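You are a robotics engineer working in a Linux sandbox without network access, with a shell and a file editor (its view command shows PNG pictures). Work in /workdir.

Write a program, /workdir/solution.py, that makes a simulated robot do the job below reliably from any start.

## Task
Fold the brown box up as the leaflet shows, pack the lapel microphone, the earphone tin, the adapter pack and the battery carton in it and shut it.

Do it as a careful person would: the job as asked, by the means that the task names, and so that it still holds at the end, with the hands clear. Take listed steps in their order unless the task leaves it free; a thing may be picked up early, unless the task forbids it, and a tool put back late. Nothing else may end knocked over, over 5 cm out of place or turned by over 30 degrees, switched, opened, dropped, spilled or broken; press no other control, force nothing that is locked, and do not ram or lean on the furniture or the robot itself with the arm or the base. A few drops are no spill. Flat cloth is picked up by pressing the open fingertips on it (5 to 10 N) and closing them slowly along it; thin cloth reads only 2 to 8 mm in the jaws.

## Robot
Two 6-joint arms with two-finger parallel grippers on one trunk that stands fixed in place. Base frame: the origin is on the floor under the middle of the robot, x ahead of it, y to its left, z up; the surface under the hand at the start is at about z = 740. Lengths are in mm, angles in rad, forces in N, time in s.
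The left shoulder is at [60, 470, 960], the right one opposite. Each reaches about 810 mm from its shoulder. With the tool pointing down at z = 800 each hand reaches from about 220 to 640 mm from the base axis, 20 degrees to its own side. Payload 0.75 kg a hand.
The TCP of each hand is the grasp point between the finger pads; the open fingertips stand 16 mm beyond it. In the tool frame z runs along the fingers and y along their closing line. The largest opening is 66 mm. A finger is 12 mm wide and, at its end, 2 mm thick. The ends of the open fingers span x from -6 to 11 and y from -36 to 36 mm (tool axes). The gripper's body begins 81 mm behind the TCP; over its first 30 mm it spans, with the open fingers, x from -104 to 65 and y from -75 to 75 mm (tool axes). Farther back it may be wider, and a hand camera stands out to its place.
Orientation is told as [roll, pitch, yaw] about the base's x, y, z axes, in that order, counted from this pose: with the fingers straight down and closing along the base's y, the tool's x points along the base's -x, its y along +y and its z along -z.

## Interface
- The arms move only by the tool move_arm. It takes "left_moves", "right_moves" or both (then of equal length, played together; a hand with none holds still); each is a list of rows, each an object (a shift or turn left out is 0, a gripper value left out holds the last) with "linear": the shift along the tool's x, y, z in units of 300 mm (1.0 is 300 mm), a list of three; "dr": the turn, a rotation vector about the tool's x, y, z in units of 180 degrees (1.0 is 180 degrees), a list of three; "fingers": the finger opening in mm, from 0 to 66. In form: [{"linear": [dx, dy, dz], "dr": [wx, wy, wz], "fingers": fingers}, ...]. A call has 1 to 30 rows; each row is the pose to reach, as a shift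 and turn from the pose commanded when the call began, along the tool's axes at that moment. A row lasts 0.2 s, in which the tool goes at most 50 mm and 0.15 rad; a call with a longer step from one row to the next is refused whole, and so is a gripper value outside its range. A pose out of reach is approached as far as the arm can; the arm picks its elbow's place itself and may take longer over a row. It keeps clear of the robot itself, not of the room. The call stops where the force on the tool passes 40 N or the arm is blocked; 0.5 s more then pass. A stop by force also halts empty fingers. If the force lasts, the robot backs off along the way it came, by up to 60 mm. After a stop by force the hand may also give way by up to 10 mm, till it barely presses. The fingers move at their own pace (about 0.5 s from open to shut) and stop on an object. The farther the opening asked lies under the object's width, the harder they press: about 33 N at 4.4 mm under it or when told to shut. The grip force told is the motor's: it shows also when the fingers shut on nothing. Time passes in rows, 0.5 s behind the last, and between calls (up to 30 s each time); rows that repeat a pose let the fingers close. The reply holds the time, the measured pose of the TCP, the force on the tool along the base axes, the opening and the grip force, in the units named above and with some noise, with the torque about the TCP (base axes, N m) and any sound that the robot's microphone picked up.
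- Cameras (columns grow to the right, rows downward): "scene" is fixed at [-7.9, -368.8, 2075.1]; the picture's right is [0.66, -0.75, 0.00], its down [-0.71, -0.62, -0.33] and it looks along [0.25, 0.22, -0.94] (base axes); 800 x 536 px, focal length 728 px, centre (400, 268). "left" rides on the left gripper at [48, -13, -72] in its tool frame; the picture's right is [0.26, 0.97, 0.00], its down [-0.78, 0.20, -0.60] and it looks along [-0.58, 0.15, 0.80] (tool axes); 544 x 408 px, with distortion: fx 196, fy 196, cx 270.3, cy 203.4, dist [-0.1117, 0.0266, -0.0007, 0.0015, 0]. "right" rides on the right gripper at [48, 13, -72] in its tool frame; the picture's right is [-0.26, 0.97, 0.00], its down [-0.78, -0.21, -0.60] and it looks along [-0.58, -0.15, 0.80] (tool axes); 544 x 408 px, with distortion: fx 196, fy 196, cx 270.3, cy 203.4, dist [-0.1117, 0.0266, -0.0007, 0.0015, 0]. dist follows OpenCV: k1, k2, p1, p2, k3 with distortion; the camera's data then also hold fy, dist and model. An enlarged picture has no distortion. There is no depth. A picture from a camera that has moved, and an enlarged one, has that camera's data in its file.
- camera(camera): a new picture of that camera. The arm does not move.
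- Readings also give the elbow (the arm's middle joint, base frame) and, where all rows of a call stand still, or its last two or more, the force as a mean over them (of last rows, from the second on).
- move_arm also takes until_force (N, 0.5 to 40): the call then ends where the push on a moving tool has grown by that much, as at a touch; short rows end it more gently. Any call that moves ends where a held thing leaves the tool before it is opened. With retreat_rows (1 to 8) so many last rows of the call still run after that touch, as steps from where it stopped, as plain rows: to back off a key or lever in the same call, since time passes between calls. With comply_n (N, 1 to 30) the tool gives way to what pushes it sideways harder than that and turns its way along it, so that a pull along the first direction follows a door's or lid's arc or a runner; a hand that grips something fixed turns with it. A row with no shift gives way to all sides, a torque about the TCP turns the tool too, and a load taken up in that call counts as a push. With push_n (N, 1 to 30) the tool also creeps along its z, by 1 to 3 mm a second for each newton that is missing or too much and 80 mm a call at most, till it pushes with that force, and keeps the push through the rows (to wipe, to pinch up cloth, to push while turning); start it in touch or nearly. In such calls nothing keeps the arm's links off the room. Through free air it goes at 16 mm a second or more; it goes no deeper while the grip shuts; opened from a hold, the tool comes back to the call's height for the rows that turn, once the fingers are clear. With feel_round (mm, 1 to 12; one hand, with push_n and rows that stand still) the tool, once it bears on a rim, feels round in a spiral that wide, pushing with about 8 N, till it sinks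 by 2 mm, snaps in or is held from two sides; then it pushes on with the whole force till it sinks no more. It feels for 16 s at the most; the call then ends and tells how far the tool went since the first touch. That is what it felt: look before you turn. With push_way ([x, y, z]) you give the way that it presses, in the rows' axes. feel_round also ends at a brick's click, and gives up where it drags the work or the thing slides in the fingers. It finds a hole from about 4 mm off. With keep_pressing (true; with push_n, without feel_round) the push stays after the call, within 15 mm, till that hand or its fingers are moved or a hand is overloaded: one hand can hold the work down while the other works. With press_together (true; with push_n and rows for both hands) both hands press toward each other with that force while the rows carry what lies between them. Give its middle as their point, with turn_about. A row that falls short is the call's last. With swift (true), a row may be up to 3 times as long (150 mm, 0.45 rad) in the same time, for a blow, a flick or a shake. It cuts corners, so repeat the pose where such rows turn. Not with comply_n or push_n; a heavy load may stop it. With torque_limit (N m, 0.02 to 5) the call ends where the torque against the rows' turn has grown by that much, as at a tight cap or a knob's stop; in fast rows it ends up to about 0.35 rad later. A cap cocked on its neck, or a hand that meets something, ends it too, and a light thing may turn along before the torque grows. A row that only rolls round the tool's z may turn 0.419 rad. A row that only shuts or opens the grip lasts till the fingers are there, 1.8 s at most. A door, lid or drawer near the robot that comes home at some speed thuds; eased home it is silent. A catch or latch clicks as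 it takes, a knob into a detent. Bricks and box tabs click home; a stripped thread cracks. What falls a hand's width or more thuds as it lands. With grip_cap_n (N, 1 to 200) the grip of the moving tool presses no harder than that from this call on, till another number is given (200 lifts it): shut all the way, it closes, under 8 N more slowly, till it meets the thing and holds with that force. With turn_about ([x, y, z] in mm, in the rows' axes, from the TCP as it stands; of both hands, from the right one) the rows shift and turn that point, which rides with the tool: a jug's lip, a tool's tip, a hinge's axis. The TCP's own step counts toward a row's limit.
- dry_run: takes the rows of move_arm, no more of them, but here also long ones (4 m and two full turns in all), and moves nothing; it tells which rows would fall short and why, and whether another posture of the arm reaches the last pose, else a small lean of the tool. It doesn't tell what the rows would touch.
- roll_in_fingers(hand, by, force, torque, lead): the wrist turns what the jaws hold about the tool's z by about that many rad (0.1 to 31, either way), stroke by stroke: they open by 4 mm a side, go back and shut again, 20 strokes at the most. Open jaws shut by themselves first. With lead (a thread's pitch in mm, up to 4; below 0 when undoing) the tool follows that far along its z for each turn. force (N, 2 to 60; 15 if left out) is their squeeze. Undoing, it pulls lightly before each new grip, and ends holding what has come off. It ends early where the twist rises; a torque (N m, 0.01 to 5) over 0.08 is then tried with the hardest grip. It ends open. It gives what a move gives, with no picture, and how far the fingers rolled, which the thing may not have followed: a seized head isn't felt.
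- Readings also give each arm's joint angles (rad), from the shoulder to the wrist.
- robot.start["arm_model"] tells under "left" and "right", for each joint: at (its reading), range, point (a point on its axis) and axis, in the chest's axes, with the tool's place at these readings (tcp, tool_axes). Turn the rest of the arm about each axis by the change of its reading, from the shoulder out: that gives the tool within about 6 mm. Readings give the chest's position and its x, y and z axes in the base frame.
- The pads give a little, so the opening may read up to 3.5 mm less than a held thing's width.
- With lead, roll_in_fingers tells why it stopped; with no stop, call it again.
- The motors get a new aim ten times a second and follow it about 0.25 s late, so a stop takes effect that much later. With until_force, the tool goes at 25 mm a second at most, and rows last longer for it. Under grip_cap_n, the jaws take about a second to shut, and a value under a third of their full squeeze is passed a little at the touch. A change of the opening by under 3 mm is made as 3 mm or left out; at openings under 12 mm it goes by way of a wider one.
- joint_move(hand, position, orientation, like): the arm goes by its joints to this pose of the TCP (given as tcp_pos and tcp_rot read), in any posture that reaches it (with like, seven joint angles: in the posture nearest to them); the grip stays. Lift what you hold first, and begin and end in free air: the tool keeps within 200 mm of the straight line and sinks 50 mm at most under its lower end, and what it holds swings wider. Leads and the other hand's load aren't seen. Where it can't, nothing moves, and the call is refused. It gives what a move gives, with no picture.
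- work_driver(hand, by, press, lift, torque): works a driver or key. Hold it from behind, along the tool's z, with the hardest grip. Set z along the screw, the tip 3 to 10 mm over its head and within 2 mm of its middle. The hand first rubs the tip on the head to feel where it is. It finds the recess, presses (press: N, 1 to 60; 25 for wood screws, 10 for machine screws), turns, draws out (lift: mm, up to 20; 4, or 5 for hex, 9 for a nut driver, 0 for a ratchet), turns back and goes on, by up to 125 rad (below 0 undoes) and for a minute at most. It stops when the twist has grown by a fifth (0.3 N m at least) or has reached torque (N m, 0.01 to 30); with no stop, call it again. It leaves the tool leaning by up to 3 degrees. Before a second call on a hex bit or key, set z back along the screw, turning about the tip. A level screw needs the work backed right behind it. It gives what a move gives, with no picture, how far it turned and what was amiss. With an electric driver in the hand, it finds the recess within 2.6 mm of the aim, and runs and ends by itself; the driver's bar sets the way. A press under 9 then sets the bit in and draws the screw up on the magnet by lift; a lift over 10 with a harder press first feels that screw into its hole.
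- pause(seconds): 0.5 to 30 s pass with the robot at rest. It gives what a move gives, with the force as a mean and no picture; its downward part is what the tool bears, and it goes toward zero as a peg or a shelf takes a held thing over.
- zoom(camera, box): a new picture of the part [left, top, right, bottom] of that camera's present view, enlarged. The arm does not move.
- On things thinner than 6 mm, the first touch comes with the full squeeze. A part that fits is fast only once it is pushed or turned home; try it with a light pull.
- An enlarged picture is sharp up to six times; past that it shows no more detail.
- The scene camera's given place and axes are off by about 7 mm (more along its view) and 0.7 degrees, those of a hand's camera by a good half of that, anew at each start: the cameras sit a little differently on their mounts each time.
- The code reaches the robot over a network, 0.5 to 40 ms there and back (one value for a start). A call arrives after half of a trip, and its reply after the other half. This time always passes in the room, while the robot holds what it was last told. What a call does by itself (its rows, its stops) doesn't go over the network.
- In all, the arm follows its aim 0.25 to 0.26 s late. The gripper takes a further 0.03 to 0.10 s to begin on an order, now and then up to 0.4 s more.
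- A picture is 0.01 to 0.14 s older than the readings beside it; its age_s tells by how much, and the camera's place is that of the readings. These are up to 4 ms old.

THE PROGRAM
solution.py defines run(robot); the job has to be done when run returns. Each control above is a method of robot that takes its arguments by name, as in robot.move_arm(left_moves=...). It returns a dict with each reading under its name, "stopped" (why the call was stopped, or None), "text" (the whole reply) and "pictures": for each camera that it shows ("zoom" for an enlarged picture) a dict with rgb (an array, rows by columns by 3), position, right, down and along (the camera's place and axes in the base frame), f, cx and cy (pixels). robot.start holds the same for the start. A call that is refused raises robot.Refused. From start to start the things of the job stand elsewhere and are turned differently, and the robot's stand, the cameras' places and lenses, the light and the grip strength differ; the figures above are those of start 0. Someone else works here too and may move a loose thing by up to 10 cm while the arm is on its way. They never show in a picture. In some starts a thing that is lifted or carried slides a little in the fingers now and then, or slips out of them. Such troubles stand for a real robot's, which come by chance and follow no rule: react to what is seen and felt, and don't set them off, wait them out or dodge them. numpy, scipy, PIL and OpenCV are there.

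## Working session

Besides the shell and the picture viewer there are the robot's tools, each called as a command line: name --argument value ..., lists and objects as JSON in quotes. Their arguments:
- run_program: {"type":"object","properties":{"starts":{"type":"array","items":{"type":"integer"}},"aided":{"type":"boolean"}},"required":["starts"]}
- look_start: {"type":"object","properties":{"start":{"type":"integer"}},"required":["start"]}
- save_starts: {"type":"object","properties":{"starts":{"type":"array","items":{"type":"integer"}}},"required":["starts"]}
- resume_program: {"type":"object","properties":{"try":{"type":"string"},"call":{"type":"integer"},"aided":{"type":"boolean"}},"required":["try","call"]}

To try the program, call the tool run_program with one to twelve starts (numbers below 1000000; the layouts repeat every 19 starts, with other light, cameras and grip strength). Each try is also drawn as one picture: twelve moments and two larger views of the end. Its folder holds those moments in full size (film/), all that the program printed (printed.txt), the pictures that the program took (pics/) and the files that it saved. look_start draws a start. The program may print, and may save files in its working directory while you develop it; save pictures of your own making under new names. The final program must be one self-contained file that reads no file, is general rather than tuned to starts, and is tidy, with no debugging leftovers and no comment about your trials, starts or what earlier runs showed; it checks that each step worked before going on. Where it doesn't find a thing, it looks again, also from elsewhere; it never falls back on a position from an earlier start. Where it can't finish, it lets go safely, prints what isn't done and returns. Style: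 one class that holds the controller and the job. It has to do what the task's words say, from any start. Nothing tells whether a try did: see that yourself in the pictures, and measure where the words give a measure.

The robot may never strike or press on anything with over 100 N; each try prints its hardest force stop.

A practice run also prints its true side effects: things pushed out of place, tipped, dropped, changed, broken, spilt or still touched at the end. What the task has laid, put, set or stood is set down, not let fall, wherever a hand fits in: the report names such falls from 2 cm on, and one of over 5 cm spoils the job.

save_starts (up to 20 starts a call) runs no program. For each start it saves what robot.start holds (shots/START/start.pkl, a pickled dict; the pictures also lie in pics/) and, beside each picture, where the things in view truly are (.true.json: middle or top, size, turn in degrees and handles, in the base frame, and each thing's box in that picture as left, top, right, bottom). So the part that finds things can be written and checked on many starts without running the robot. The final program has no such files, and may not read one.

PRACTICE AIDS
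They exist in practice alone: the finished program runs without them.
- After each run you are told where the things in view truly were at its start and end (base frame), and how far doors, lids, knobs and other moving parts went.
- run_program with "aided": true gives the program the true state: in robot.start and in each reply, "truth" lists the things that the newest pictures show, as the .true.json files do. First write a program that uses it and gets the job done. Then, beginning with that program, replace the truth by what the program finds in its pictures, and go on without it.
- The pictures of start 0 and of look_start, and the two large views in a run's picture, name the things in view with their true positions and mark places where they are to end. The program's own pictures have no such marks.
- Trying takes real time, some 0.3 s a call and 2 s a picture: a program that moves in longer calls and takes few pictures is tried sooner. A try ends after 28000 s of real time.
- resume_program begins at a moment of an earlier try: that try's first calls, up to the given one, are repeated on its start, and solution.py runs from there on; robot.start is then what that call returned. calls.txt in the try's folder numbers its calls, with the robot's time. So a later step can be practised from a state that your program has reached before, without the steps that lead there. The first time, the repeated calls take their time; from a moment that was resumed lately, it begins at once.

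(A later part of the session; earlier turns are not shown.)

```bash
cd /workdir; cat src/b_blank.py
```

```text
# ---------------------------------------------------------------- the blank
# Box frame: origin on the table under the middle of the floor panel, x across the blank and away
# from the robot, y along it toward the lid, z up.

TABLE = 740.0
CARD = 2.8
HALF_OUTLINE = [(76, 355.5), (87.7, 314.8), (93, 314.8), (93, 308), (133.3, 292.2), (133.3, 192.4),
                (122.5, 171.6), (109, 155.3), (99.5, 149.5), (93, 147.6), (93, 141.7), (97, 141.7), (97, 89),
                (100, 89), (100, 145.2), (134.4, 145.2), (143.8, 126), (143.8, 88.8), (145.6, 88.8),
                (145.6, -88.6), (143.8, -88.6), (143.8, -127.2), (134, -147.2), (100, -147.2), (100, -141),
                (94.2, -141), (90.8, -193.3), (70, -193.3), (69, -196.3), (37.5, -196.3), (36.5, -193.3)]
OUTLINE = np.array(HALF_OUTLINE + [(-x, y) for x, y in HALF_OUTLINE[::-1]])


def mirrored(half):
    return half + [(-x, y) for x, y in half[::-1]]


# Each panel: the panel it hangs on, a point of its crease, the way from there to its free edge
# (degrees from +x) and its corners, all as they lie in the flat blank.
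PANELS = {
    "floor": (None, (0, 0), 0, mirrored([(96.5, 91.6), (96.5, -91.6)])),
    "front wall": ("floor", (0, -91.6), -90, mirrored([(98, -91.6), (98, -140.5)])),
    "wall top": ("front wall", (0, -140.5), -90, mirrored([(94.2, -140.5), (94, -147.4)])),
    "inner wall": ("wall top", (0, -147.4), -90, mirrored([(94, -147.4), (90.8, -193.3)])),
    "back wall": ("floor", (0, 91.6), 90, mirrored([(97, 140.5), (97, 91.6)])),
    "lid": ("back wall", (0, 140.5), 90, mirrored([(92.5, 314), (92.5, 140.5)])),
    "flap": ("lid", (0, 314), 90, mirrored([(76, 355.5), (88, 314)])),
}
ENDS = {"near": -1, "far": 1}
for end, s in ENDS.items():
    for name, parent, crease, way, corners in [
            ("side", "floor", (96.5, 0), 90 - 90 * s, [(145.6, 88.6), (145.6, -88.6), (96.5, -88.6), (96.5, 88.6)]),
            ("front ear", end + " side", (122, -88.3), -90, [(143.8, -88.3), (143.8, -127.2), (134, -147.2), (100, -147.2), (100, -88.3)]),
            ("back ear", end + " side", (122, 88.3), 90, [(134.4, 145.2), (143.8, 126), (143.8, 88.3), (100, 88.3), (100, 145.2)]),
            ("wing", "lid", (92, 227), 90 - 90 * s, [(133.3, 292.2), (133.3, 192.4), (122.5, 171.6), (109, 155.3), (99.5, 149.5), (92, 147.6), (92, 308.4)])]:
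        PANELS[f"{end} {name}"] = (parent, (s * crease[0], crease[1]), way, [(s * x, y) for x, y in corners[::s]])


def crease_of(panel):
    """A crease's frame in the flat blank: x toward the free edge, y along the crease, z up."""
    _, point, way, _ = PANELS[panel]
    return pose(rz(np.radians(way)), [*point, CARD / 2])


def width_of(panel):
    """From a panel's crease to its free edge."""
    return carry(inv(crease_of(panel)), [(x, y, 0) for x, y in PANELS[panel][3]])[:, 0].max()


def folded(angles):
    """For each panel, the motion from the flat blank to where these fold angles (degrees) put it."""
    motions = {"floor": np.eye(4)}
    for panel, (parent, *_) in PANELS.items():
        if parent:
            crease = crease_of(panel)
            motions[panel] = motions[parent] @ crease @ pose(ry(-np.radians(angles[panel])), 0) @ inv(crease)
    return motions


def outline_samples(step=5.0):
    """Points along the flat blank's rim (box frame) with their outward normals."""
    points, normals = [], []
    for a, b in zip(OUTLINE, np.roll(OUTLINE, -1, 0)):
        length = np.linalg.norm(b - a)
        in_slit = a[0] == b[0] and 96 < abs(a[0]) < 101
        if length > 10 and not in_slit:
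            t = (b - a) / length
            for f in np.linspace(3, length - 3, max(int(length / step), 2)):
                points.append([*(a + t * f), 0.0])
                normals.append([-t[1], t[0], 0.0])
    return np.array(points), np.array(normals)


# ---------------------------------------------------------------- pictures


def camera_pose(picture):
    u, _, vt = np.linalg.svd(np.column_stack([picture["right"], picture["down"], picture["along"]]))
    return pose(u @ vt, picture["position"])


def project(picture, camera, points):
    d = (points - camera[:3, 3]) @ camera[:3, :3]
    z = np.maximum(d[..., 2], 1e-3)
    x, y = d[..., 0] / z, d[..., 1] / z
    if "dist" in picture:
        k1, k2, p1, p2, k3 = picture["dist"]
        r = np.minimum(x * x + y * y, 9)
        g = 1 + r * (k1 + r * (k2 + r * k3))
        x, y = x * g + 2 * p1 * x * y + p2 * (r + 2 * x * x), y * g + p1 * (r + 2 * y * y) + 2 * p2 * x * y
    return np.stack([picture["cx"] + picture["f"] * x, picture["cy"] + picture.get("fy", picture["f"]) * y], -1)


def sample(image, pixels):
    return map_coordinates(image, [pixels[..., 1] - 0.5, pixels[..., 0] - 0.5], order=1, mode="nearest")


def from_above(picture, camera, frame, xs, ys):
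    """The picture laid on the xy plane of `frame`: row i is xs[i], column j is ys[j]."""
    x, y = np.meshgrid(xs, ys, indexing="ij")
    px = project(picture, camera, carry(frame, np.stack([x, y, 0 * x], -1))).astype(np.float32) - 0.5
    return cv2.remap(picture["rgb"], px[..., 0], px[..., 1], cv2.INTER_LINEAR)


def warmth(rgb):
    """Red against blue, whatever the brightness: about 0.3 on the card and 0 on the table."""
    a = rgb.astype(np.float32)
    return (a[..., 0] - a[..., 2]) / (a[..., 0] + a[..., 2] + 25)


def search_blank(picture, camera):
    """Coarse pose of the flat blank on the table, and how well it matches (1 is perfect)."""
    cell = 4.0
    xs, ys = np.arange(-100, 1100, cell), np.arange(-700, 800, cell)
    top = from_above(picture, camera, shift([0, 0, TABLE + CARD]), xs, ys)
    warm = warmth(top)
    lit = top.mean(2) > 45
    warm -= np.median(warm[lit & (abs(xs - 500) < 250)[:, None] & (abs(ys) < 450)[None]].clip(max=0.12))
    score = (np.clip((warm - 0.09) / 0.04, -1, 1) * np.where(lit, 1, 0.3)).astype(np.float32)
    best, mid = (-np.inf,), 100
    for yaw in np.radians(np.arange(-50, 51, 2)):
        shape = np.zeros((2 * mid + 1, 2 * mid + 1), np.uint8)
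        cv2.fillPoly(shape, [np.round((OUTLINE @ rz(yaw)[:2, :2].T)[:, ::-1] / cell + mid).astype(np.int32)], 1)
        ring = cv2.dilate(shape, np.ones((9, 9), np.uint8)) - shape
        match = cv2.matchTemplate(score, (shape / shape.sum() - ring / ring.sum()).astype(np.float32), cv2.TM_CCORR)
        i, j = np.unravel_index(match.argmax(), match.shape)
        best = max(best, (match[i, j] / 2, yaw, xs[i + mid], ys[j + mid]))
    return pose(rz(best[1]), [best[2], best[3], TABLE]), best[0]


def fit_rim(picture, camera, reaches=(24, 16, 10, 6, 4, 3, 3)):
    """Refines a camera's pose in the box frame on the flat blank's rim. Gives the pose, its
    covariance and the number of rim points that agree, or None."""
    points, normals = outline_samples()
    rgb = picture["rgb"].astype(np.float32)
    brown, light = gaussian_filter(rgb[..., 0] - rgb[..., 2], 0.6), rgb.mean(2)
    height, width = light.shape
    x = np.zeros(6)
    for reach in reaches:
        T = nudged(camera, x)
        facing = ((T[:3, 3] - points) * normals).sum(1) > 0
        rim = points + np.outer(np.where(facing, 0, CARD), [0, 0, 1])
        px = project(picture, T, rim)
        along = project(picture, T, rim + np.cross(normals, [0, 0, 1])) - px
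        n = np.c_[-along[:, 1], along[:, 0]] / (np.linalg.norm(along, axis=1)[:, None] + 1e-9)
        n *= np.sign(((project(picture, T, rim + normals) - px) * n).sum(1))[:, None]
        steps = np.arange(-reach - 3, reach + 3.01, 0.5)
        line = px[:, None] + steps[None, :, None] * n[:, None]
        b, lum = sample(brown, line), sample(light, line)
        fall = (b[:, :-4] - b[:, 4:])[:, 4:-4]
        i, k = np.arange(len(px)), np.clip(fall.argmax(1), 1, fall.shape[1] - 2)
        before, peak, after = fall[i, k - 1], fall[i, k], fall[i, k + 1]
        offset = steps[k + 6] + 0.5 * np.clip(0.5 * (before - after) / np.minimum(before - 2 * peak + after, -1e-6), -1, 1)
        ok = (px > 4).all(1) & (px < [width - 4, height - 4]).all(1) & ((rim - T[:3, 3]) @ T[:3, 2] > 20)
        ok &= (peak > 8) & (lum[i, k + 12] > 0.55 * lum[i, k]) & (b[i, k + 12] < b[i, k] - 0.2 * lum[i, k])
        if ok.sum() < 30:
            return None
        seen = (px + offset[:, None] * n)[ok]
        fit = least_squares(lambda x: np.r_[((project(picture, nudged(camera, x), rim[ok]) - seen) * n[ok]).sum(1), 0.01 * x],
                            x, loss="cauchy", f_scale=max(reach / 8, 0.4))
        x = fit.x
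    agree = int((abs(fit.fun[:-6]) < 0.8).sum())
    if agree < 0.75 * ok.sum():
        return None
    return nudged(camera, x), 0.25 * np.linalg.inv(fit.jac.T @ fit.jac), agree


FINGER_ENDS = [np.array([[-2.8, s * 33.2, 16], [8.4, s * 33.2, 16], [8.4, s * 35, 16]]) for s in (1, -1)]


def fingertip_bounds(pictures, mount):
    """For each open fingertip in a hand camera's view: some directions, and how far it reaches along them."""
    light = np.sort([p["rgb"].mean(2) for p in pictures], axis=0)[-2].astype(np.float32)
    fine = cv2.resize(light, None, fx=4, fy=4, interpolation=cv2.INTER_CUBIC)
    rows, columns = np.indices(fine.shape)
    bounds = []
    for end in FINGER_ENDS:
        middle = end.mean(0)
        tip, root = project(pictures[0], mount, np.array([middle, middle * [1, 1.1, 0]]))
        near = np.hypot(columns / 4 - tip[0], rows / 4 - tip[1]) < 30
        dark = near & (fine < np.percentile(fine[near], [4, 80]).mean())
        _, labels, stats, _ = cv2.connectedComponentsWithStats(dark.astype(np.uint8))
        finger = labels == 1 + stats[1:, cv2.CC_STAT_AREA].argmax()
        ways = np.array([rz(a)[:2, :2] @ unit(tip - root) for a in np.radians([-50, -25, 0, 25, 50])])
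        bounds.append((ways, ((np.c_[columns[finger], rows[finger]] + 0.5) / 4 @ ways.T).max(0)))
    return bounds



def free_strip(picture, camera, box):
    """Where the table begins in front of the flat blank and where the leaflet's stand begins behind it (base x)."""
    cell = 2.0
    xs, ys = np.arange(120, 900, cell), np.arange(-420, 420, cell)
    light = np.log(from_above(picture, camera, shift([0, 0, TABLE]), xs, ys).mean(2) + 12)
    blank = np.zeros(light.shape, np.uint8)
    corners = carry(box, np.c_[OUTLINE, 0 * OUTLINE[:, 0]])
    cv2.fillPoly(blank, [np.round((corners[:, 1::-1] - [ys[0], xs[0]]) / cell).astype(np.int32)], 1)
    rise = gaussian_filter(light, (1, 3), order=(1, 0)) * (cv2.dilate(blank, np.ones((7, 7), np.uint8)) == 0)

    def lines(image, starts, span, slopes):
        y = np.arange(*span, 6.0)
        x = starts[:, None, None] + np.outer(slopes, y)
        return map_coordinates(image, [(x - xs[0]) / cell, (0 * x + y - ys[0]) / cell], order=1)

    starts = np.arange(160, box[0, 3] - 60, cell)
    edge = starts[lines(rise, starts, (-410, 410), np.linspace(-0.04, 0.04, 9)).mean(2).max(1).argmax()]
    starts, slopes = np.arange(box[0, 3] + 130, 820, cell), np.linspace(-0.36, 0.36, 73)
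    strength = np.percentile(lines(abs(rise), starts, (-120, 170), slopes), 35, axis=2)
    first = np.argmax(strength.max(1) > 0.4 * strength.max())
    i, j = np.unravel_index(strength[first:first + 5].argmax(), (5, len(slopes)))
    return edge, (starts[first + i], slopes[j])
```

```bash
cd /workdir; cat src/c_core.py
```

```text
# ---------------------------------------------------------------- the controller and the job

JOINT_STIFFNESS = np.array([90.0, 250.0, 230.0, 45.0, 140.0, 15.0]) * 1000      # N mm a rad
JOINT_ERROR = np.radians([1.2, 0.4, 0.5, 2.0, 1.5, 1.2])
MOUNT_ERROR = np.array([3.0, 3.0, 6.0, 2.5, 2.5, 2.5])
FRONT = ("front wall", "wall top", "inner wall")
ROLL = [(62, 55, 16), (72, 66, 18), (78, 78, 20), (82, 90, 30), (84, 90, 45), (86, 90, 60), (88, 90, 75)]
GOODS = {"earphone tin": ((49, 49, 20), (34, 50)), "battery carton": ((56, 32, 18), (-36, 46)),
         "lapel microphone": ((82, 46, 21), (34, -26)), "adapter pack": ((74, 36, 20), (-36, -29))}
PARKED = {hand: pose(aim(0, 0, 0), [300, -520 * MIRROR[hand], 1000]) for hand in HANDS}


class GiveUp(Exception):
    """A step that can't be done."""


class Upset(Exception):
    """Something is not as the step under way took it to be."""


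class BoxPacker:
    def __init__(self, robot):
        self.robot = robot
        self.reply = robot.start
        self.scene = {k: v for k, v in robot.start["pictures"]["scene"].items() if k != "rgb"}
        self.scene_camera = camera_pose(self.scene)
        self.command = {h: self.read_pose(h) for h in HANDS}
        self.wanted = {h: self.read_joints(h) for h in HANDS}
        self.trim = {h: np.zeros(3) for h in HANDS}
        self.way = {h: np.zeros(6) for h in HANDS}
        self.push = {h: np.zeros(3) for h in HANDS}
        self.zero = {h: np.zeros(6) for h in HANDS}
        self.mount = {h: inv(self.read_pose(h)) @ camera_pose(robot.start["pictures"][h]) for h in HANDS}
        self.told_mount = dict(self.mount)
        self.holder = None
        self.carrying = False
        self.sounds = ""
        self.box = None
        self.leaflet = None
        self.goods = {}
        self.angle = {panel: 0.0 for panel in PANELS if panel != "floor"}

    # -------- readings

    def take(self, reply):
        self.reply = reply
        self.sounds += str(reply.get("heard", ""))

    def read_pose(self, hand):
        roll, pitch, yaw = self.reply[hand + "_tcp_rot"]
        return pose(rz(yaw) @ ry(pitch) @ rx(roll) @ DOWN, self.reply[hand + "_tcp_pos"])

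    def read_joints(self, hand):
        told = np.delete(self.reply[hand + "_joint angles"], 2)
        finer = inverse(hand, self.read_pose(hand))
        return finer if finer is not None and abs(finer - told).max() < 0.01 else told

    def tip(self, hand):
        """Where the fingertips truly are."""
        return forward(hand, self.read_joints(hand) + self.zero[hand]) @ TIP

    def target(self, hand):
        """Where the fingertips were last sent."""
        return forward(hand, self.wanted[hand] + self.zero[hand]) @ TIP

    def joints_for(self, hand, tip):
        q = inverse(hand, tip @ inv(TIP))
        if q is None or (q - self.zero[hand] < JOINT_LOW).any() or (q - self.zero[hand] > JOINT_HIGH).any():
            raise GiveUp(f"the {hand} hand can't reach {tip[:3, 3].round()}")
        return q - self.zero[hand]

    # -------- moving

    def send(self, joints, fingers=None, push=None, **options):
        """Plays lists of joint angles. Each joint is led by its lag and by what it
        takes for the fingertips to push with the force given. Openings and forces are given for
        each row or once for all; a force given once is taken up evenly."""
        count = max(len(qs) for qs in joints.values())
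        forces = {}
        for hand in joints:
            force = np.asarray((push or {}).get(hand, self.push[hand]), float)
            forces[hand] = force if force.ndim == 2 else np.linspace(self.push[hand], force, count + 1)[1:]
        if self.holder and self.holder not in joints:
            forces[self.holder] = [0, 0, self.push[self.holder][2]] - sum(forces.values()) * [1, 1, 0]
            joints = {**joints, self.holder: [self.wanted[self.holder]]}
        rows = [{} for _ in range(count)]
        for hand, qs in joints.items():
            openings = np.broadcast_to((fingers or {}).get(hand), count)
            for row, q, force, opening in zip(rows, list(qs) + [qs[-1]] * count, forces[hand], openings):
                self.way[hand] = np.clip(self.way[hand] + (q - self.wanted[hand]) / np.radians(0.1), -1, 1)
                self.wanted[hand], self.push[hand] = q, force
                lead = lag(hand, q, self.way[hand]) + force @ jacobian(hand, q) / JOINT_STIFFNESS
                row[hand] = (shift(self.trim[hand]) @ forward(hand, q + lead), opening)
        return self.play(rows, options)

    def play(self, rows, options):
        """Plays rows that give a pose and an opening for each moving hand. Card that slides out of
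        the jaws stops a call as a lost load does; the rows then go on."""
        while rows:
            steps, last = [], self.command
            for i, row in enumerate(rows):
                parts = int(max(max(np.divide(apart(last[h], T), (49, 0.145))) for h, (T, _) in row.items())) + 1
                steps += [(i + (k + 1) // parts, {h: (blend(last[h], T, (k + 1) / parts), opening) for h, (T, opening) in row.items()})
                          for k in range(parts)]
                last = {h: T for h, (T, _) in row.items()}
            steps, call = steps[:20], {h + "_moves": [] for h in rows[0]}
            for _, row in steps:
                for hand, (T, opening) in row.items():
                    step = inv(self.command[hand]) @ T
                    call[hand + "_moves"].append({"linear": (step[:3, 3] / 300).tolist(), "dr": (rotvec(step[:3, :3]) / np.pi).tolist(),
                                                  **({} if opening is None else {"fingers": float(opening)})})
            self.take(self.robot.move_arm(**call, **options))
            stop = self.reply["stopped"] or ("out of reach" if "out of reach" in self.reply["text"] else "")
            if not stop:
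                self.command = {**self.command, **{h: T for h, (T, _) in steps[-1][1].items()}}
                rows = rows[steps[-1][0]:]
                continue
            self.stop_note()
            self.command = {h: self.read_pose(h) for h in HANDS}
            if "left the tool" in stop and not self.carrying:
                rows = rows[steps[int(re.search(r"row (\d+)", stop).group(1)) - 1][0]:] or rows[-1:]
                continue
            for hand in set(HANDS) - {self.holder}:
                self.wanted[hand] = self.read_joints(hand)
                self.push[hand], self.trim[hand], self.way[hand] = np.zeros(3), np.zeros(3), np.zeros(6)
            return False
        return True

    def swing(self, fingers=None, **tips):
        """Takes hands to poses by the shortest turn of their joints."""
        ends = {h: self.joints_for(h, T) for h, T in tips.items()}
        self.trim.update({h: np.zeros(3) for h in tips})
        count = max(int(max(abs(q - self.wanted[h]) / [0.07, 0.07, 0.09, 0.13, 0.13, 0.14])) + 1 for h, q in ends.items())
        return self.send({h: np.linspace(self.wanted[h], q, count + 1)[1:] for h, q in ends.items()}, fingers)

    def glide(self, speed=100.0, fingers=None, push=None, **paths):
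        """Takes hands through poses along straight lines, at `speed` mm a second. Openings and
        forces may be given for each pose."""
        paths = {h: [self.target(h)] + (p if isinstance(p, list) else [p]) for h, p in paths.items()}
        joints, along = {h: [] for h in paths}, []
        for i in range(len(next(iter(paths.values()))) - 1):
            gaps = [apart(p[i], p[i + 1]) for p in paths.values()]
            count = int(max(max(mm, 120 * rad) for mm, rad in gaps) / (0.2 * speed)) + 1
            along += [i + (k + 1) / count for k in range(count)]
            for h, p in paths.items():
                joints[h] += [self.joints_for(h, blend(p[i], p[i + 1], (k + 1) / count)) for k in range(count)]
        fingers = {h: spread([w[0], *w], along) if np.ndim(w) else w for h, w in (fingers or {}).items()}
        push = {h: spread([self.push[h], *f], along) if np.ndim(f) == 2 else f for h, f in (push or {}).items()}
        return self.send(joints, fingers, push)

    def lean_on(self, **forces):
        """Changes the force (N, base axes) with which hands push where they are."""
        return self.send({h: [self.wanted[h]] * 3 for h in forces}, push=forces)

    def settle(self, *hands, within=0.8, tries=4):
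        """Corrects the command of hands in free air till they are where they were sent."""
        for _ in range(tries):
            off = [h for h in hands if apart(self.tip(h), self.target(h))[0] > within]
            if not off:
                return
            for h in off:
                miss = (self.target(h) - self.tip(h))[:3, 3]
                turn = self.joints_for(h, shift(miss) @ self.target(h)) - self.wanted[h]
                self.way[h] = np.clip(self.way[h] + turn / np.radians(0.1), -1, 1)
                self.trim[h] = self.trim[h] + miss
            self.send({h: [self.wanted[h]] for h in off})

    def firmer(self, hand, limit):
        """The push, up to `limit` N, that would take a hand under a load to where it was sent."""
        J = jacobian(hand, self.wanted[hand])
        force = self.push[hand] + 0.9 * np.linalg.solve(J / JOINT_STIFFNESS @ J.T + 0.15 * np.eye(3), (self.target(hand) - self.tip(hand))[:3, 3])
        return force * limit / max(np.linalg.norm(force), limit)

    def follow(self, hand, poses, openings=None, limit=11.0):
        """Takes a hand through poses against a load, pushing harder where it falls behind."""
        for i, T in enumerate(poses):
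            self.glide(40, openings and {hand: [openings[i]]}, {hand: self.firmer(hand, limit)}, **{hand: T})
            self.note(hand, f"f{i} {self.push[hand].round()}", self.frame)

    def insist(self, hand, limit=11.0, within=2.5, tries=3):
        """Pushes on till a hand under a load is where it was sent."""
        for _ in range(tries):
            if apart(self.tip(hand), self.target(hand))[0] > within:
                self.lean_on(**{hand: self.firmer(hand, limit)})
                self.note(hand, f"insist {self.push[hand].round()}", self.frame)

    def grip(self, hand, opening, **options):
        self.send({hand: [self.wanted[hand]] * 3}, {hand: opening}, **options)
        return self.reply[hand + "_gripper_width"]

    # -------- looking

    def look(self, hand):
        """A hand camera's picture, and the joint angles it was taken at."""
        picture = self.robot.camera(camera=hand)["pictures"][hand]
        return picture, inverse(hand, camera_pose(picture) @ inv(self.told_mount[hand]))

    def look_down(self, centre, width):
        """The scene camera's view of `width` mm round a place."""
        x, y = project(self.scene, self.scene_camera, np.asarray(centre, float))
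        half = min(width * self.scene["f"] / np.linalg.norm(centre - self.scene_camera[:3, 3]) / 2, 400)
        x, y = np.clip(x, half, 800 - half), np.clip(y, 0.67 * half, 536 - 0.67 * half)
        box = [float(v) for v in (x - half, y - 0.67 * half, x + half, y + 0.67 * half)]
        return self.robot.zoom(camera="scene", box=box)["pictures"]["zoom"]

    def find_blank(self):
        self.swing(fingers={h: 66 for h in HANDS}, **PARKED)
        picture = self.robot.camera(camera="scene")["pictures"]["scene"]
        self.box, match = search_blank(picture, self.scene_camera)
        print("blank", self.box[:3, 3], np.degrees(yaw_of(self.box)), match)

    def calibrate(self):
        """Looks at the flat blank with all cameras and works out where it lies, where the cameras
        truly sit and by how much each joint's reading is off."""
        close = self.look_down(carry(self.box, [0, 80, 0]), 900)
        scene_fit = fit_rim(close, inv(self.box) @ self.scene_camera)
        views, bounds = [], {}
        spots = {"left": [(-90, 60, 110, 20, -40, -40), (-60, 170, 80, 5, -40, 35), (-40, 60, 120, 20, -80, -120),
                          (-80, 0, 70, 30, -30, -80), (-70, 230, 130, 15, -100, -60), (-110, 110, 130, 25, 0, 10)],
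                 "right": [(-90, -70, 110, 20, 40, 40), (-70, -110, 80, 10, 40, -30), (-30, -90, 120, 20, 80, 120),
                           (-80, 0, 70, 35, 30, 80), (-60, -170, 130, 15, 90, 60), (-120, -60, 130, 25, 10, -10)]}
        for hand in HANDS:
            pictures = []
            for x, y, z, lean, heading, roll in spots[hand]:
                self.swing(**{hand: self.within_reach(hand, pose(aim(lean, heading, roll), carry(self.box, [x, y, z])))})
                picture, q = self.look(hand)
                pictures.append(picture)
                fit = fit_rim(picture, inv(self.box) @ forward(hand, q) @ self.told_mount[hand])
                print(hand, None if fit is None else (fit[2], np.sqrt(fit[1].diagonal()).max().round(1)), end="; ")
                if fit is not None:
                    views.append((hand, q, fit[0], np.linalg.cholesky(np.linalg.inv(fit[1] + 0.3 * np.eye(6))).T))
            bounds[hand] = (pictures[0], fingertip_bounds(pictures, self.told_mount[hand]))
            self.swing(**{hand: PARKED[hand]})

        def unpack(x):
            box = pose(rz(x[2] / 200) @ self.box[:3, :3], self.box[:3, 3] + [x[0], x[1], 0])
            zero = {h: x[3 + 12 * i:9 + 12 * i] * JOINT_ERROR for i, h in enumerate(HANDS)}
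            mount = {h: self.told_mount[h] @ nudged(np.eye(4), x[9 + 12 * i:15 + 12 * i] * MOUNT_ERROR)
                     for i, h in enumerate(HANDS)}
            return box, zero, mount

        def misses(x):
            box, zero, mount = unpack(x)
            out = [x[:3] / 20, x[3:]]
            for hand, q, seen, weight in views:
                T = inv(box) @ forward(hand, q + zero[hand]) @ mount[hand]
                out.append(weight @ np.r_[T[:3, 3] - seen[:3, 3], 200 * rotvec(T[:3, :3] @ seen[:3, :3].T)])
            for hand, (picture, found) in bounds.items():
                for end, (ways, reach) in zip(FINGER_ENDS, found):
                    out.append((project(picture, mount[hand], end) @ ways.T).max(0) - reach)
            return np.concatenate(out)

        fit = least_squares(misses, np.zeros(27), loss="soft_l1", f_scale=2.0)
        self.box, self.zero, self.mount = unpack(fit.x)
        print("\ncal rms", fit.fun[27:-20].std().round(2), "fingers", fit.fun[-20:].round(1), "box", self.box[:3, 3], np.degrees(yaw_of(self.box)).round(2))
        print({h: np.degrees(z).round(1) for h, z in self.zero.items()}, (fit.x[9:15] * MOUNT_ERROR).round(1), (fit.x[21:27] * MOUNT_ERROR).round(1))
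        if scene_fit is not None:
            self.scene_camera = self.box @ scene_fit[0]

    def within_reach(self, hand, tip):
        """The pose, leant away from the shoulder if it would else need a nearly straight arm."""
        out = tip[:3, 3] - SHOULDER[hand]
        more = rotmat(np.radians(1) * unit([out[1], -out[0], 0]))
        for _ in range(45):
            if np.linalg.norm(carry(tip, [0, 0, -WRIST_TO_TCP - TIP[2, 3]]) - SHOULDER[hand]) < 580:
                break
            tip = pose(more @ tip[:3, :3], tip[:3, 3])
        return tip
```

```bash
cd /workdir; cat src/d_fold.py
```

```text
    # -------- holding the blank

    def crease(self, panel, along=0.0):
        """A crease's frame in the room, as the panel it hangs on stands now."""
        return self.box @ folded(self.angle)[PANELS[panel][0]] @ crease_of(panel) @ shift([0, along, 0])

    def room(self, tip):
        """How far a hand's body is from the table, the robot's stand and the leaflet, which leans back."""
        x, y, z = carry(tip, HAND).T
        foot, slope = self.leaflet
        return min((z - TABLE).min(), np.maximum(x - STAND[0], z - STAND[1]).min(), (foot + slope * y + 0.55 * (z - TABLE) - x).min())

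    def easiest(self, hand, plan, choices):
        """The first choice for which the arm goes comfortably and clear through all the plan's poses."""
        margins = []
        for choice in choices:
            margins.append(min(min(ease(hand, T), self.room(T) - 10) for T in plan(choice)))
            if margins[-1] >= 0:
                break
        print("  easiest", hand, choices[int(np.argmax(margins))], np.round(max(margins), 1))
        return choices[int(np.argmax(margins))]

    def on_card(self, x, y, lean, heading, roll=0, z=CARD):
        """Pose with the lowest corner of the shut fingertips at a place of the box frame."""
        R = aim(lean, heading, heading + roll)
        return self.box @ pose(R, [x, y, z]) @ shift([HALF_TIP, 2, 0] * np.clip(10 * R[2], -1, 1))

    def press(self, force, **tips):
        """Sets shut fingertips down on the card and presses it on the table."""
        self.swing(fingers={h: 0 for h in tips}, **{h: shift([0, 0, 110]) @ T for h, T in tips.items()})
        self.check_box()
        self.glide(**{h: shift([0, 0, 10]) @ T for h, T in tips.items()})
        self.glide(speed=25, **tips)
        self.lean_on(**{h: [0, 0, -force] for h in tips})
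        self.check_box()

    def hold(self, hand, x, y, lean, heading, roll=0, force=12):
        """One hand holds the box down while the other works."""
        def plan(style):
            return [shift([0, 0, z]) @ self.on_card(x, y, *style, roll) for z in (0, 110)]

        styles = [(lean + more, heading - turn * np.sign(heading)) for more in (0, 2, 4, 6) for turn in (0, 8)]
        self.press(force, **{hand: plan(self.easiest(hand, plan, styles))[0]})
        self.holder = hand

    def let_go(self, *hands):
        """Lifts hands off the box, once the others are out of the way, and parks them."""
        for other in set(HANDS) - set(hands):
            self.park(other)
        self.holder = None
        self.lean_on(**{h: [0, 0, 0] for h in hands})
        self.glide(**{h: shift([0, 0, 110]) @ self.target(h) for h in hands})
        self.park()

    def park(self, *hands):
        self.swing(**{h: PARKED[h] for h in hands or HANDS})

    def slide(self, goal):
        """Slides the box to a pose with one hand on its lid and one on its floor."""
        motion, tips = goal @ inv(self.box), {}
        for hand, x, y, heading, roll in [("left", 0, 250, -45, 0), ("right", -30, -10, 75, 180)]:
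            def plan(lean):
                return [shift([0, 0, z]) @ M @ self.on_card(x, y, lean, heading, roll) for M in (np.eye(4), motion) for z in (0, 110)]

            tips[hand] = plan(self.easiest(hand, plan, range(12, 40, 3)))[0]
        self.press(9, **tips)
        self.lean_on(**{h: 3 * unit((motion @ T - T)[:3, 3] + 1e-6) + [0, 0, -9] for h, T in tips.items()})
        self.glide(speed=40, **{h: [blend(self.box, goal, f) @ inv(self.box) @ T for f in (0.5, 1)] for h, T in tips.items()})
        self.box = goal
        self.let_go(*HANDS)

    # -------- folding

    def jaws(self, frame, side, tilt, skew):
        """Tool axes with the jaws across a crease: `side` (1 or -1) says which finger is the outer
        one, `tilt` leans the fingers toward the free edge and `skew` along the crease (degrees)."""
        upright = np.column_stack([[0, side, 0], [side, 0, 0], [0, 0, -1]])
        return frame[:3, :3] @ ry(-np.radians(tilt)) @ rx(np.radians(skew)) @ upright

    def finger_at(self, frame, side, tilt, skew, out, up, offset):
        """Pose with the lower corner of a fingertip, `offset` mm outward of the jaws' middle, at a
        place across a crease."""
        R = self.jaws(frame, side, tilt, skew)
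        return pose(R, carry(frame, [out, 0, up])) @ shift([np.sign(R[2, 0]) * HALF_TIP * min(abs(skew) / 3, 1), -side * offset, 0])

    def astride(self, frame, side, skew, inner, outer):
        """Pose and opening with the inner and the outer fingertip at places (out, up) across a crease."""
        out, up = np.subtract(outer, inner)
        opening = np.hypot(out, up)
        return self.finger_at(frame, side, np.degrees(np.arctan2(up, out)), skew, *inner, -opening / 2), opening

    def prise(self, hand, frame, width, upto=36, back=12.5):
        """Raises a flat panel: one fingertip presses behind the crease, the other grips the panel's
        edge, and the hand rolls over the first."""
        def rolled(angle, style):
            side, first, last = style
            a = np.radians(angle)
            edge = (width * np.cos(a), width * np.sin(a) - CARD / 2 + 0.3) if angle else (66 - back, -CARD / 2 + 0.3)
            return self.astride(frame, side, first + (last - first) * angle / upto, (-back, CARD / 2), edge)[0]

        skews = range(-40, 41, 10)
        styles = sorted(((side, a, b) for side in (1, -1) for a in skews for b in skews),
                        key=lambda k: 2 * abs(k[1]) + abs(k[1] - k[2]) + 8 * self.turned_in(hand, rolled(0, (k[0], 0, 0))))
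        style = self.easiest(hand, lambda k: [shift([0, 0, 70]) @ rolled(0, k)] + [rolled(a, k) for a in np.linspace(0, upto, 6)], styles)
        start = rolled(0, style)
        self.swing(fingers={hand: 66}, **{hand: shift([0, 0, 70]) @ start})
        for _ in range(3):
            self.glide(fingers={hand: 66}, **{hand: [shift([0, 0, 50]) @ start, shift([0, 0, 9]) @ start]})
            self.glide(speed=15, **{hand: shift([0, 0, 3]) @ start})
            self.settle(hand)
            self.glide(speed=15, **{hand: start})
            self.lean_on(**{hand: [0, 0, -20]})
            self.grip(hand, 0, grip_cap_n=13)
            self.note(hand, "shut", frame)
            self.glide(speed=40, **{hand: [rolled(a, style) for a in np.linspace(1, upto, 8)]})
            self.note(hand, upto, frame)
            self.wait(7)
            opening = self.reply[hand + "_gripper_width"]
            self.send({hand: [self.wanted[hand]] * 2}, {hand: min(opening + 7, 66)}, {hand: [[0, 0, -5], [0, 0, 0]]}, grip_cap_n=200)
            self.note(hand, "open", frame)
            self.glide(**{hand: shift([0, 0, 80]) @ self.target(hand)})
            if opening > width / 2:
                return True
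            self.check_box()
        return False

    def turned_in(self, hand, tip):
        """How much a hand's small camera faces away from its own shoulder, from -1 to 1."""
        return tip[:3, 0] @ unit(tip[:3, 3] - SHOULDER[hand])

    def standing(self, panel, angles):
        """A panel's frame in the room (as its crease's, but turned with it) if some folds were at these angles."""
        return self.box @ folded({**self.angle, **angles})[panel] @ crease_of(panel)

    def behind(self, panel, angles, R, finger, out, along):
        """Where the tip of a finger (1 or -1) is when it lies `out` and `along` from a panel's
        crease and the finger touches the panel's outside; R holds the tool's axes."""
        frame = self.standing(panel, angles)
        points = (FINGER * [1, finger, 1]) @ R.T @ frame[:3, :3] + [out, along, 0]
        corners = carry(inv(crease_of(panel)), [(x, y, 0) for x, y in PANELS[panel][3]])
        over = (points[:, 0] <= corners[:, 0].max()) & (points[:, 1] >= corners[:, 1].min()) & (points[:, 1] <= corners[:, 1].max())
        return carry(frame, [out, along, -CARD / 2 - points[over, 2].max(initial=0)])

    def wait(self, seconds):
        self.take(self.robot.pause(seconds=seconds))

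    def under(self, crease, panel, angles, R, finger, overlap):
        """Where the tip of a finger (1 or -1) is when it touches a raised panel from outside,
        `overlap` mm from the free edge; R holds the tool's axes."""
        root, _, edge = face = carry(inv(crease) @ self.standing(panel, angles), [[f * width_of(panel), 0, -CARD / 2] for f in (0, 0.5, 1)])
        points = (FINGER * [1, finger, 1]) @ R.T @ crease[:3, :3]
        low = max(edge[2] - overlap * (1 if edge[0] > root[0] else unit(edge - root)[2]), 1.0)
        up = low - points[:, 2].min()
        points = points[up + points[:, 2] < max(edge[2], low) + 1.5]
        return carry(crease, [(np.interp(up + points[:, 2], face[:, 2], face[:, 0]) - points[:, 0]).max(), 0, up])

    def hook(self, hand, crease, panel, stages, styles, seconds, force=11):
        """Gets the outer fingertip under a raised panel's edge, takes the panel through stages of
        fold angles, holds it at the last and lets it come back."""
        gap = carry(inv(crease) @ self.standing(panel, stages[0]), [width_of(panel), 0, -CARD / 2])[2]

        def hooked(stage, style):
            side, first, skew = style
            R = self.jaws(crease, side, np.interp(sum(stage.values()), [30, 90], [first, -15]), skew)
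            overlap = np.interp(sum(stage.values()), [30, 65], [min(gap - 1, 16), 16])
            return pose(R, self.under(crease, panel, stage, R, side, overlap)) @ shift([0, -33 * side, 0])

        def path(style):
            poses = [hooked(stage, style) for stage in stages]
            beside = shift(9 * crease[:3, 0]) @ poses[0]
            bite = [shift(-d * crease[:3, 0]) @ T for d, T in zip((2, 2.5, 2), poses)]
            return [shift([0, 0, 80]) @ beside, beside] + bite + poses[3:]

        above, beside, *poses = path(self.easiest(hand, path, styles))
        self.swing(fingers={hand: 66}, **{hand: above})
        self.glide(**{hand: shift([0, 0, 5]) @ beside})
        self.glide(speed=15, **{hand: beside})
        self.settle(hand, tries=2)
        self.note(hand, "beside", crease)
        self.frame = crease
        self.follow(hand, poses)
        self.insist(hand, force, 2.0, 5)
        self.wait(seconds)
        self.note(hand, "held", crease)
        back = [T for T, stage in zip(poses, stages) if sum(stage.values()) > 0.45 * sum(stages[-1].values())][::-1]
        self.glide(speed=60, push={hand: [0, 0, 0]}, **{hand: back + [shift(8 * crease[:3, 0]) @ back[-1]]})
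        self.note(hand, "back", crease)
        self.glide(**{hand: shift([0, 0, 80]) @ self.target(hand)})

    def fold_over(self, panel, along, upto, styles):
        """Takes a raised panel so far over that it comes back to the angle wanted."""
        start = self.angle[panel]
        stages = [{panel: a} for a in (start, start + 10, *np.arange(upto, start + 18, -16)[::-1])]
        self.hook("left", self.crease(panel, along), panel, stages, styles, 8, 22)
        self.angle[panel] = 0.63 * (upto - 9)

    def fold_ear(self, end, which, upto=146):
        """Sweeps an ear in with the outer fingertip, then takes it on with the inner one and
        squeezes it toward its side."""
        panel, side, hand = f"{end} {which} ear", end + " side", "right" if which == "front" else "left"
        wall, start, outer = self.standing(side, {}), self.angle[panel], ENDS[end] * -MIRROR[hand]
        along = -7 * np.sign(self.crease(panel)[2, 1])
        outward, away = self.crease(side)[:3, 0], self.crease(panel)[:3, 0]

        def sweeping(angle, style):
            R = self.jaws(self.crease(side), outer, *style)
            return pose(R, self.behind(panel, {panel: angle}, R, outer, 40, along)) @ shift([0, -33 * outer, 0])

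        def squeezing(angle, style):
            """The hand's pose and opening."""
            R = self.jaws(self.crease(side), outer, *style)
            inner = self.behind(panel, {panel: angle}, R, -outer, 40, along)
            to_wall = (inner - self.behind(side, {}, R, outer, 22, 0)) @ wall[:3, 2] / -(outer * R[:, 1] @ wall[:3, 2])
            opening = np.clip(to_wall + np.interp(angle, [100, 125], [14, 0]), 0, 66)
            return pose(R, inner) @ shift([0, outer * opening / 2, 0]), opening

        styles = [(tilt, -outer * skew) for tilt in (0, 6, 12, 18, 24, 30) for skew in (28, 34, 40)]
        first = self.easiest(hand, lambda k: [shift([0, 0, 70] + 16 * outward) @ sweeping(start, k), sweeping(45, k), sweeping(100, k)], styles)
        second = self.easiest(hand, lambda k: [squeezing(a, k)[0] for a in (35, 90, upto)], styles)
        beside = shift(16 * outward) @ sweeping(start, first)
        self.swing(fingers={hand: 66}, **{hand: shift([0, 0, 70]) @ beside})
        self.glide(**{hand: beside})
        self.settle(hand)
        self.note(hand, "behind")
        self.glide(speed=40, **{hand: [sweeping(a, first) for a in np.linspace(start, 50, 5)]})
        self.note(hand, "50")
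        self.glide(speed=40, **{hand: [sweeping(a, first) for a in np.linspace(60, 100, 5)]})
        self.note(hand, "swept")
        again, opening = squeezing(35, second)
        self.glide(**{hand: [shift(35 * away) @ sweeping(60, first)]})
        self.glide(fingers={hand: opening}, **{hand: [shift(25 * away) @ again, again]})
        self.note(hand, "again")
        poses, openings = zip(*[squeezing(a, second) for a in np.linspace(40, upto, 12)])
        self.glide(speed=40, fingers={hand: openings}, **{hand: list(poses)})
        self.note(hand, f"squeezed {openings[-1]:.1f}")
        self.wait(10)
        self.note(hand, "held")
        poses, openings = zip(*[squeezing(a, second) for a in np.linspace(upto - 12, 65, 6)])
        self.glide(speed=60, fingers={hand: openings}, **{hand: list(poses)})
        self.note(hand, "back")
        self.glide(**{hand: shift([0, 0, 70]) @ self.target(hand)})
        self.angle[panel] = 86.0

    def either_way(self, hand, frame, skews):
        """Ways to set the jaws across a crease, first those with the small camera toward the shoulder."""
        sides = sorted((1, -1), key=lambda side: self.turned_in(hand, pose(self.jaws(frame, side, 0, 0), frame[:3, 3])))
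        return [(side, skew) for skew in skews for side in sides]

    def raise_front_wall(self):
        """Takes the front wall up against the ears by its raised edge, then pushes on close above
        the wall top, so that the crease under that gives and not the one over it."""
        hand, crease = "right", self.crease("front wall", -40)
        rest = np.array([self.angle[p] for p in FRONT])
        rising = [(rest + [a, b, b], out) for a, b, out in
                  [(0, 0, 40), (3, 2, 38), (10, 4, 35), (22, 6, 31), (42, 6, 22), (66, 6, 13), (90, 6, 9)]]
        bending = [((90, top, 22), 9) for top in (20, 40, 60, 80)]

        def pushing(stage, out, style):
            side, tilt, skew = style
            R = self.jaws(crease, side, tilt, skew)
            tip = self.behind("inner wall", dict(zip(FRONT, stage)), R, side, out, -40)
            return pose(R, np.maximum(tip, [-np.inf, -np.inf, TABLE + 1 + HALF_TIP * abs(R[2, 0])])) @ shift([0, -33 * side, 0])

        styles = [(side, tilt, skew) for tilt in (-40, -34) for side, skew in self.either_way(hand, crease, (0, 10, -10, 20))]
        style = self.easiest(hand, lambda k: [pushing(*stage, k) for stage in rising + bending], styles)
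        poses = [pushing(*stage, style) for stage in rising + bending]
        beside = shift(14 * crease[:3, 0]) @ poses[0]
        self.swing(fingers={hand: 66}, **{hand: shift([0, 0, 60]) @ beside})
        self.glide(**{hand: shift([0, 0, 5]) @ beside})
        self.glide(speed=15, **{hand: beside})
        self.settle(hand, tries=2)
        self.frame = crease
        self.note(hand, "beside", crease)
        self.follow(hand, poses[:len(rising)])
        self.follow(hand, poses[len(rising):], limit=24)
        self.insist(hand, 24, 2.0)
        self.wait(6)
        self.note(hand, "held", crease)
        self.glide(speed=60, push={hand: [0, 0, 0]}, **{hand: [shift([0, 0, 15] + 15 * crease[:3, 0]) @ poses[-1], shift([0, 0, 25] + 70 * crease[:3, 0]) @ poses[-1]]})
        self.note(hand, "back", crease)
        self.angle.update(zip(FRONT, (51, 43, 13)))

    def roll_front_wall(self):
        """One fingertip rolls the inner wall over the ears while the other backs the front wall;
        then the two take a low hold and squeeze the tabs over their slots."""
        hand, crease = "right", self.crease("front wall", -50)

        def outside(panel, angles, out):
            return carry(inv(crease) @ self.standing(panel, angles), [out, 0, -CARD / 2])[::2]

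        def rolling(front, top, inner, style):
            """The hand's pose and opening."""
            side, skew = style
            angles, curl = dict(zip(FRONT, (front, top, inner))), top + inner
            if curl >= 90 and front > 70:
                return self.astride(crease, side, skew, outside("inner wall", angles, np.interp(curl, [90, 180], [35, 31])),
                                    outside("front wall", angles, np.interp(curl, [90, 180], [30, 18])))
            R = self.jaws(crease, side, -38, skew)
            return pose(R, self.behind("inner wall", angles, R, -side, 33, -50)) @ shift([0, side * 25, 0]), 50

        rest = np.array([self.angle[p] for p in FRONT])
        stages = [rest] + [np.maximum(rest, stage) for stage in ROLL if sum(stage) > rest.sum() + 8]
        style = self.easiest(hand, lambda k: [rolling(*stage, k)[0] for stage in stages], self.either_way(hand, crease, (10, 5, 0, 15, -10, 20, -20)))
        poses, openings = zip(*[rolling(*stage, style) for stage in stages])
        beside = shift(12 * crease[:3, 0]) @ poses[0]
        self.swing(fingers={hand: openings[0]}, **{hand: shift(20 * crease[:3, 0] + [0, 0, 40]) @ beside})
        self.glide(**{hand: beside})
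        self.note(hand, "before", crease)
        self.frame = crease
        self.follow(hand, poses, openings)
        low, openings = zip(*[self.astride(crease, style[0], 18, (-w, 4), (1.4, 4)) for w in (27, 20, 14, 8)])
        self.glide(speed=30, fingers={hand: 28}, push={hand: [0, 0, 0]}, **{hand: shift([0, 0, 18]) @ low[0]})
        self.follow(hand, [low[0]])
        self.follow(hand, low[1:], openings[1:])
        self.grip(hand, 0)
        self.note(hand, "shut", crease)
        for lift in (4, 8, 11):
            if self.reply[hand + "_gripper_width"] > 9.5:
                self.glide(speed=15, **{hand: shift([0, 0, lift]) @ low[-1]})
                self.note(hand, f"up {lift}", crease)
        for tilt in (0, 6, 12):
            if "click" not in self.sounds:
                self.glide(speed=15, **{hand: shift([0, 0, -2]) @ self.finger_at(crease, style[0], tilt, 18, -3.3, 4, 0)})
                self.note(hand, f"down {tilt}", crease)
        self.wait(5)
        self.note(hand, "held", crease)
        self.grip(hand, 50)
        self.note(hand, "open", crease)
        self.glide(push={hand: [0, 0, 0]}, **{hand: shift([0, 0, 90]) @ low[-1]})
```

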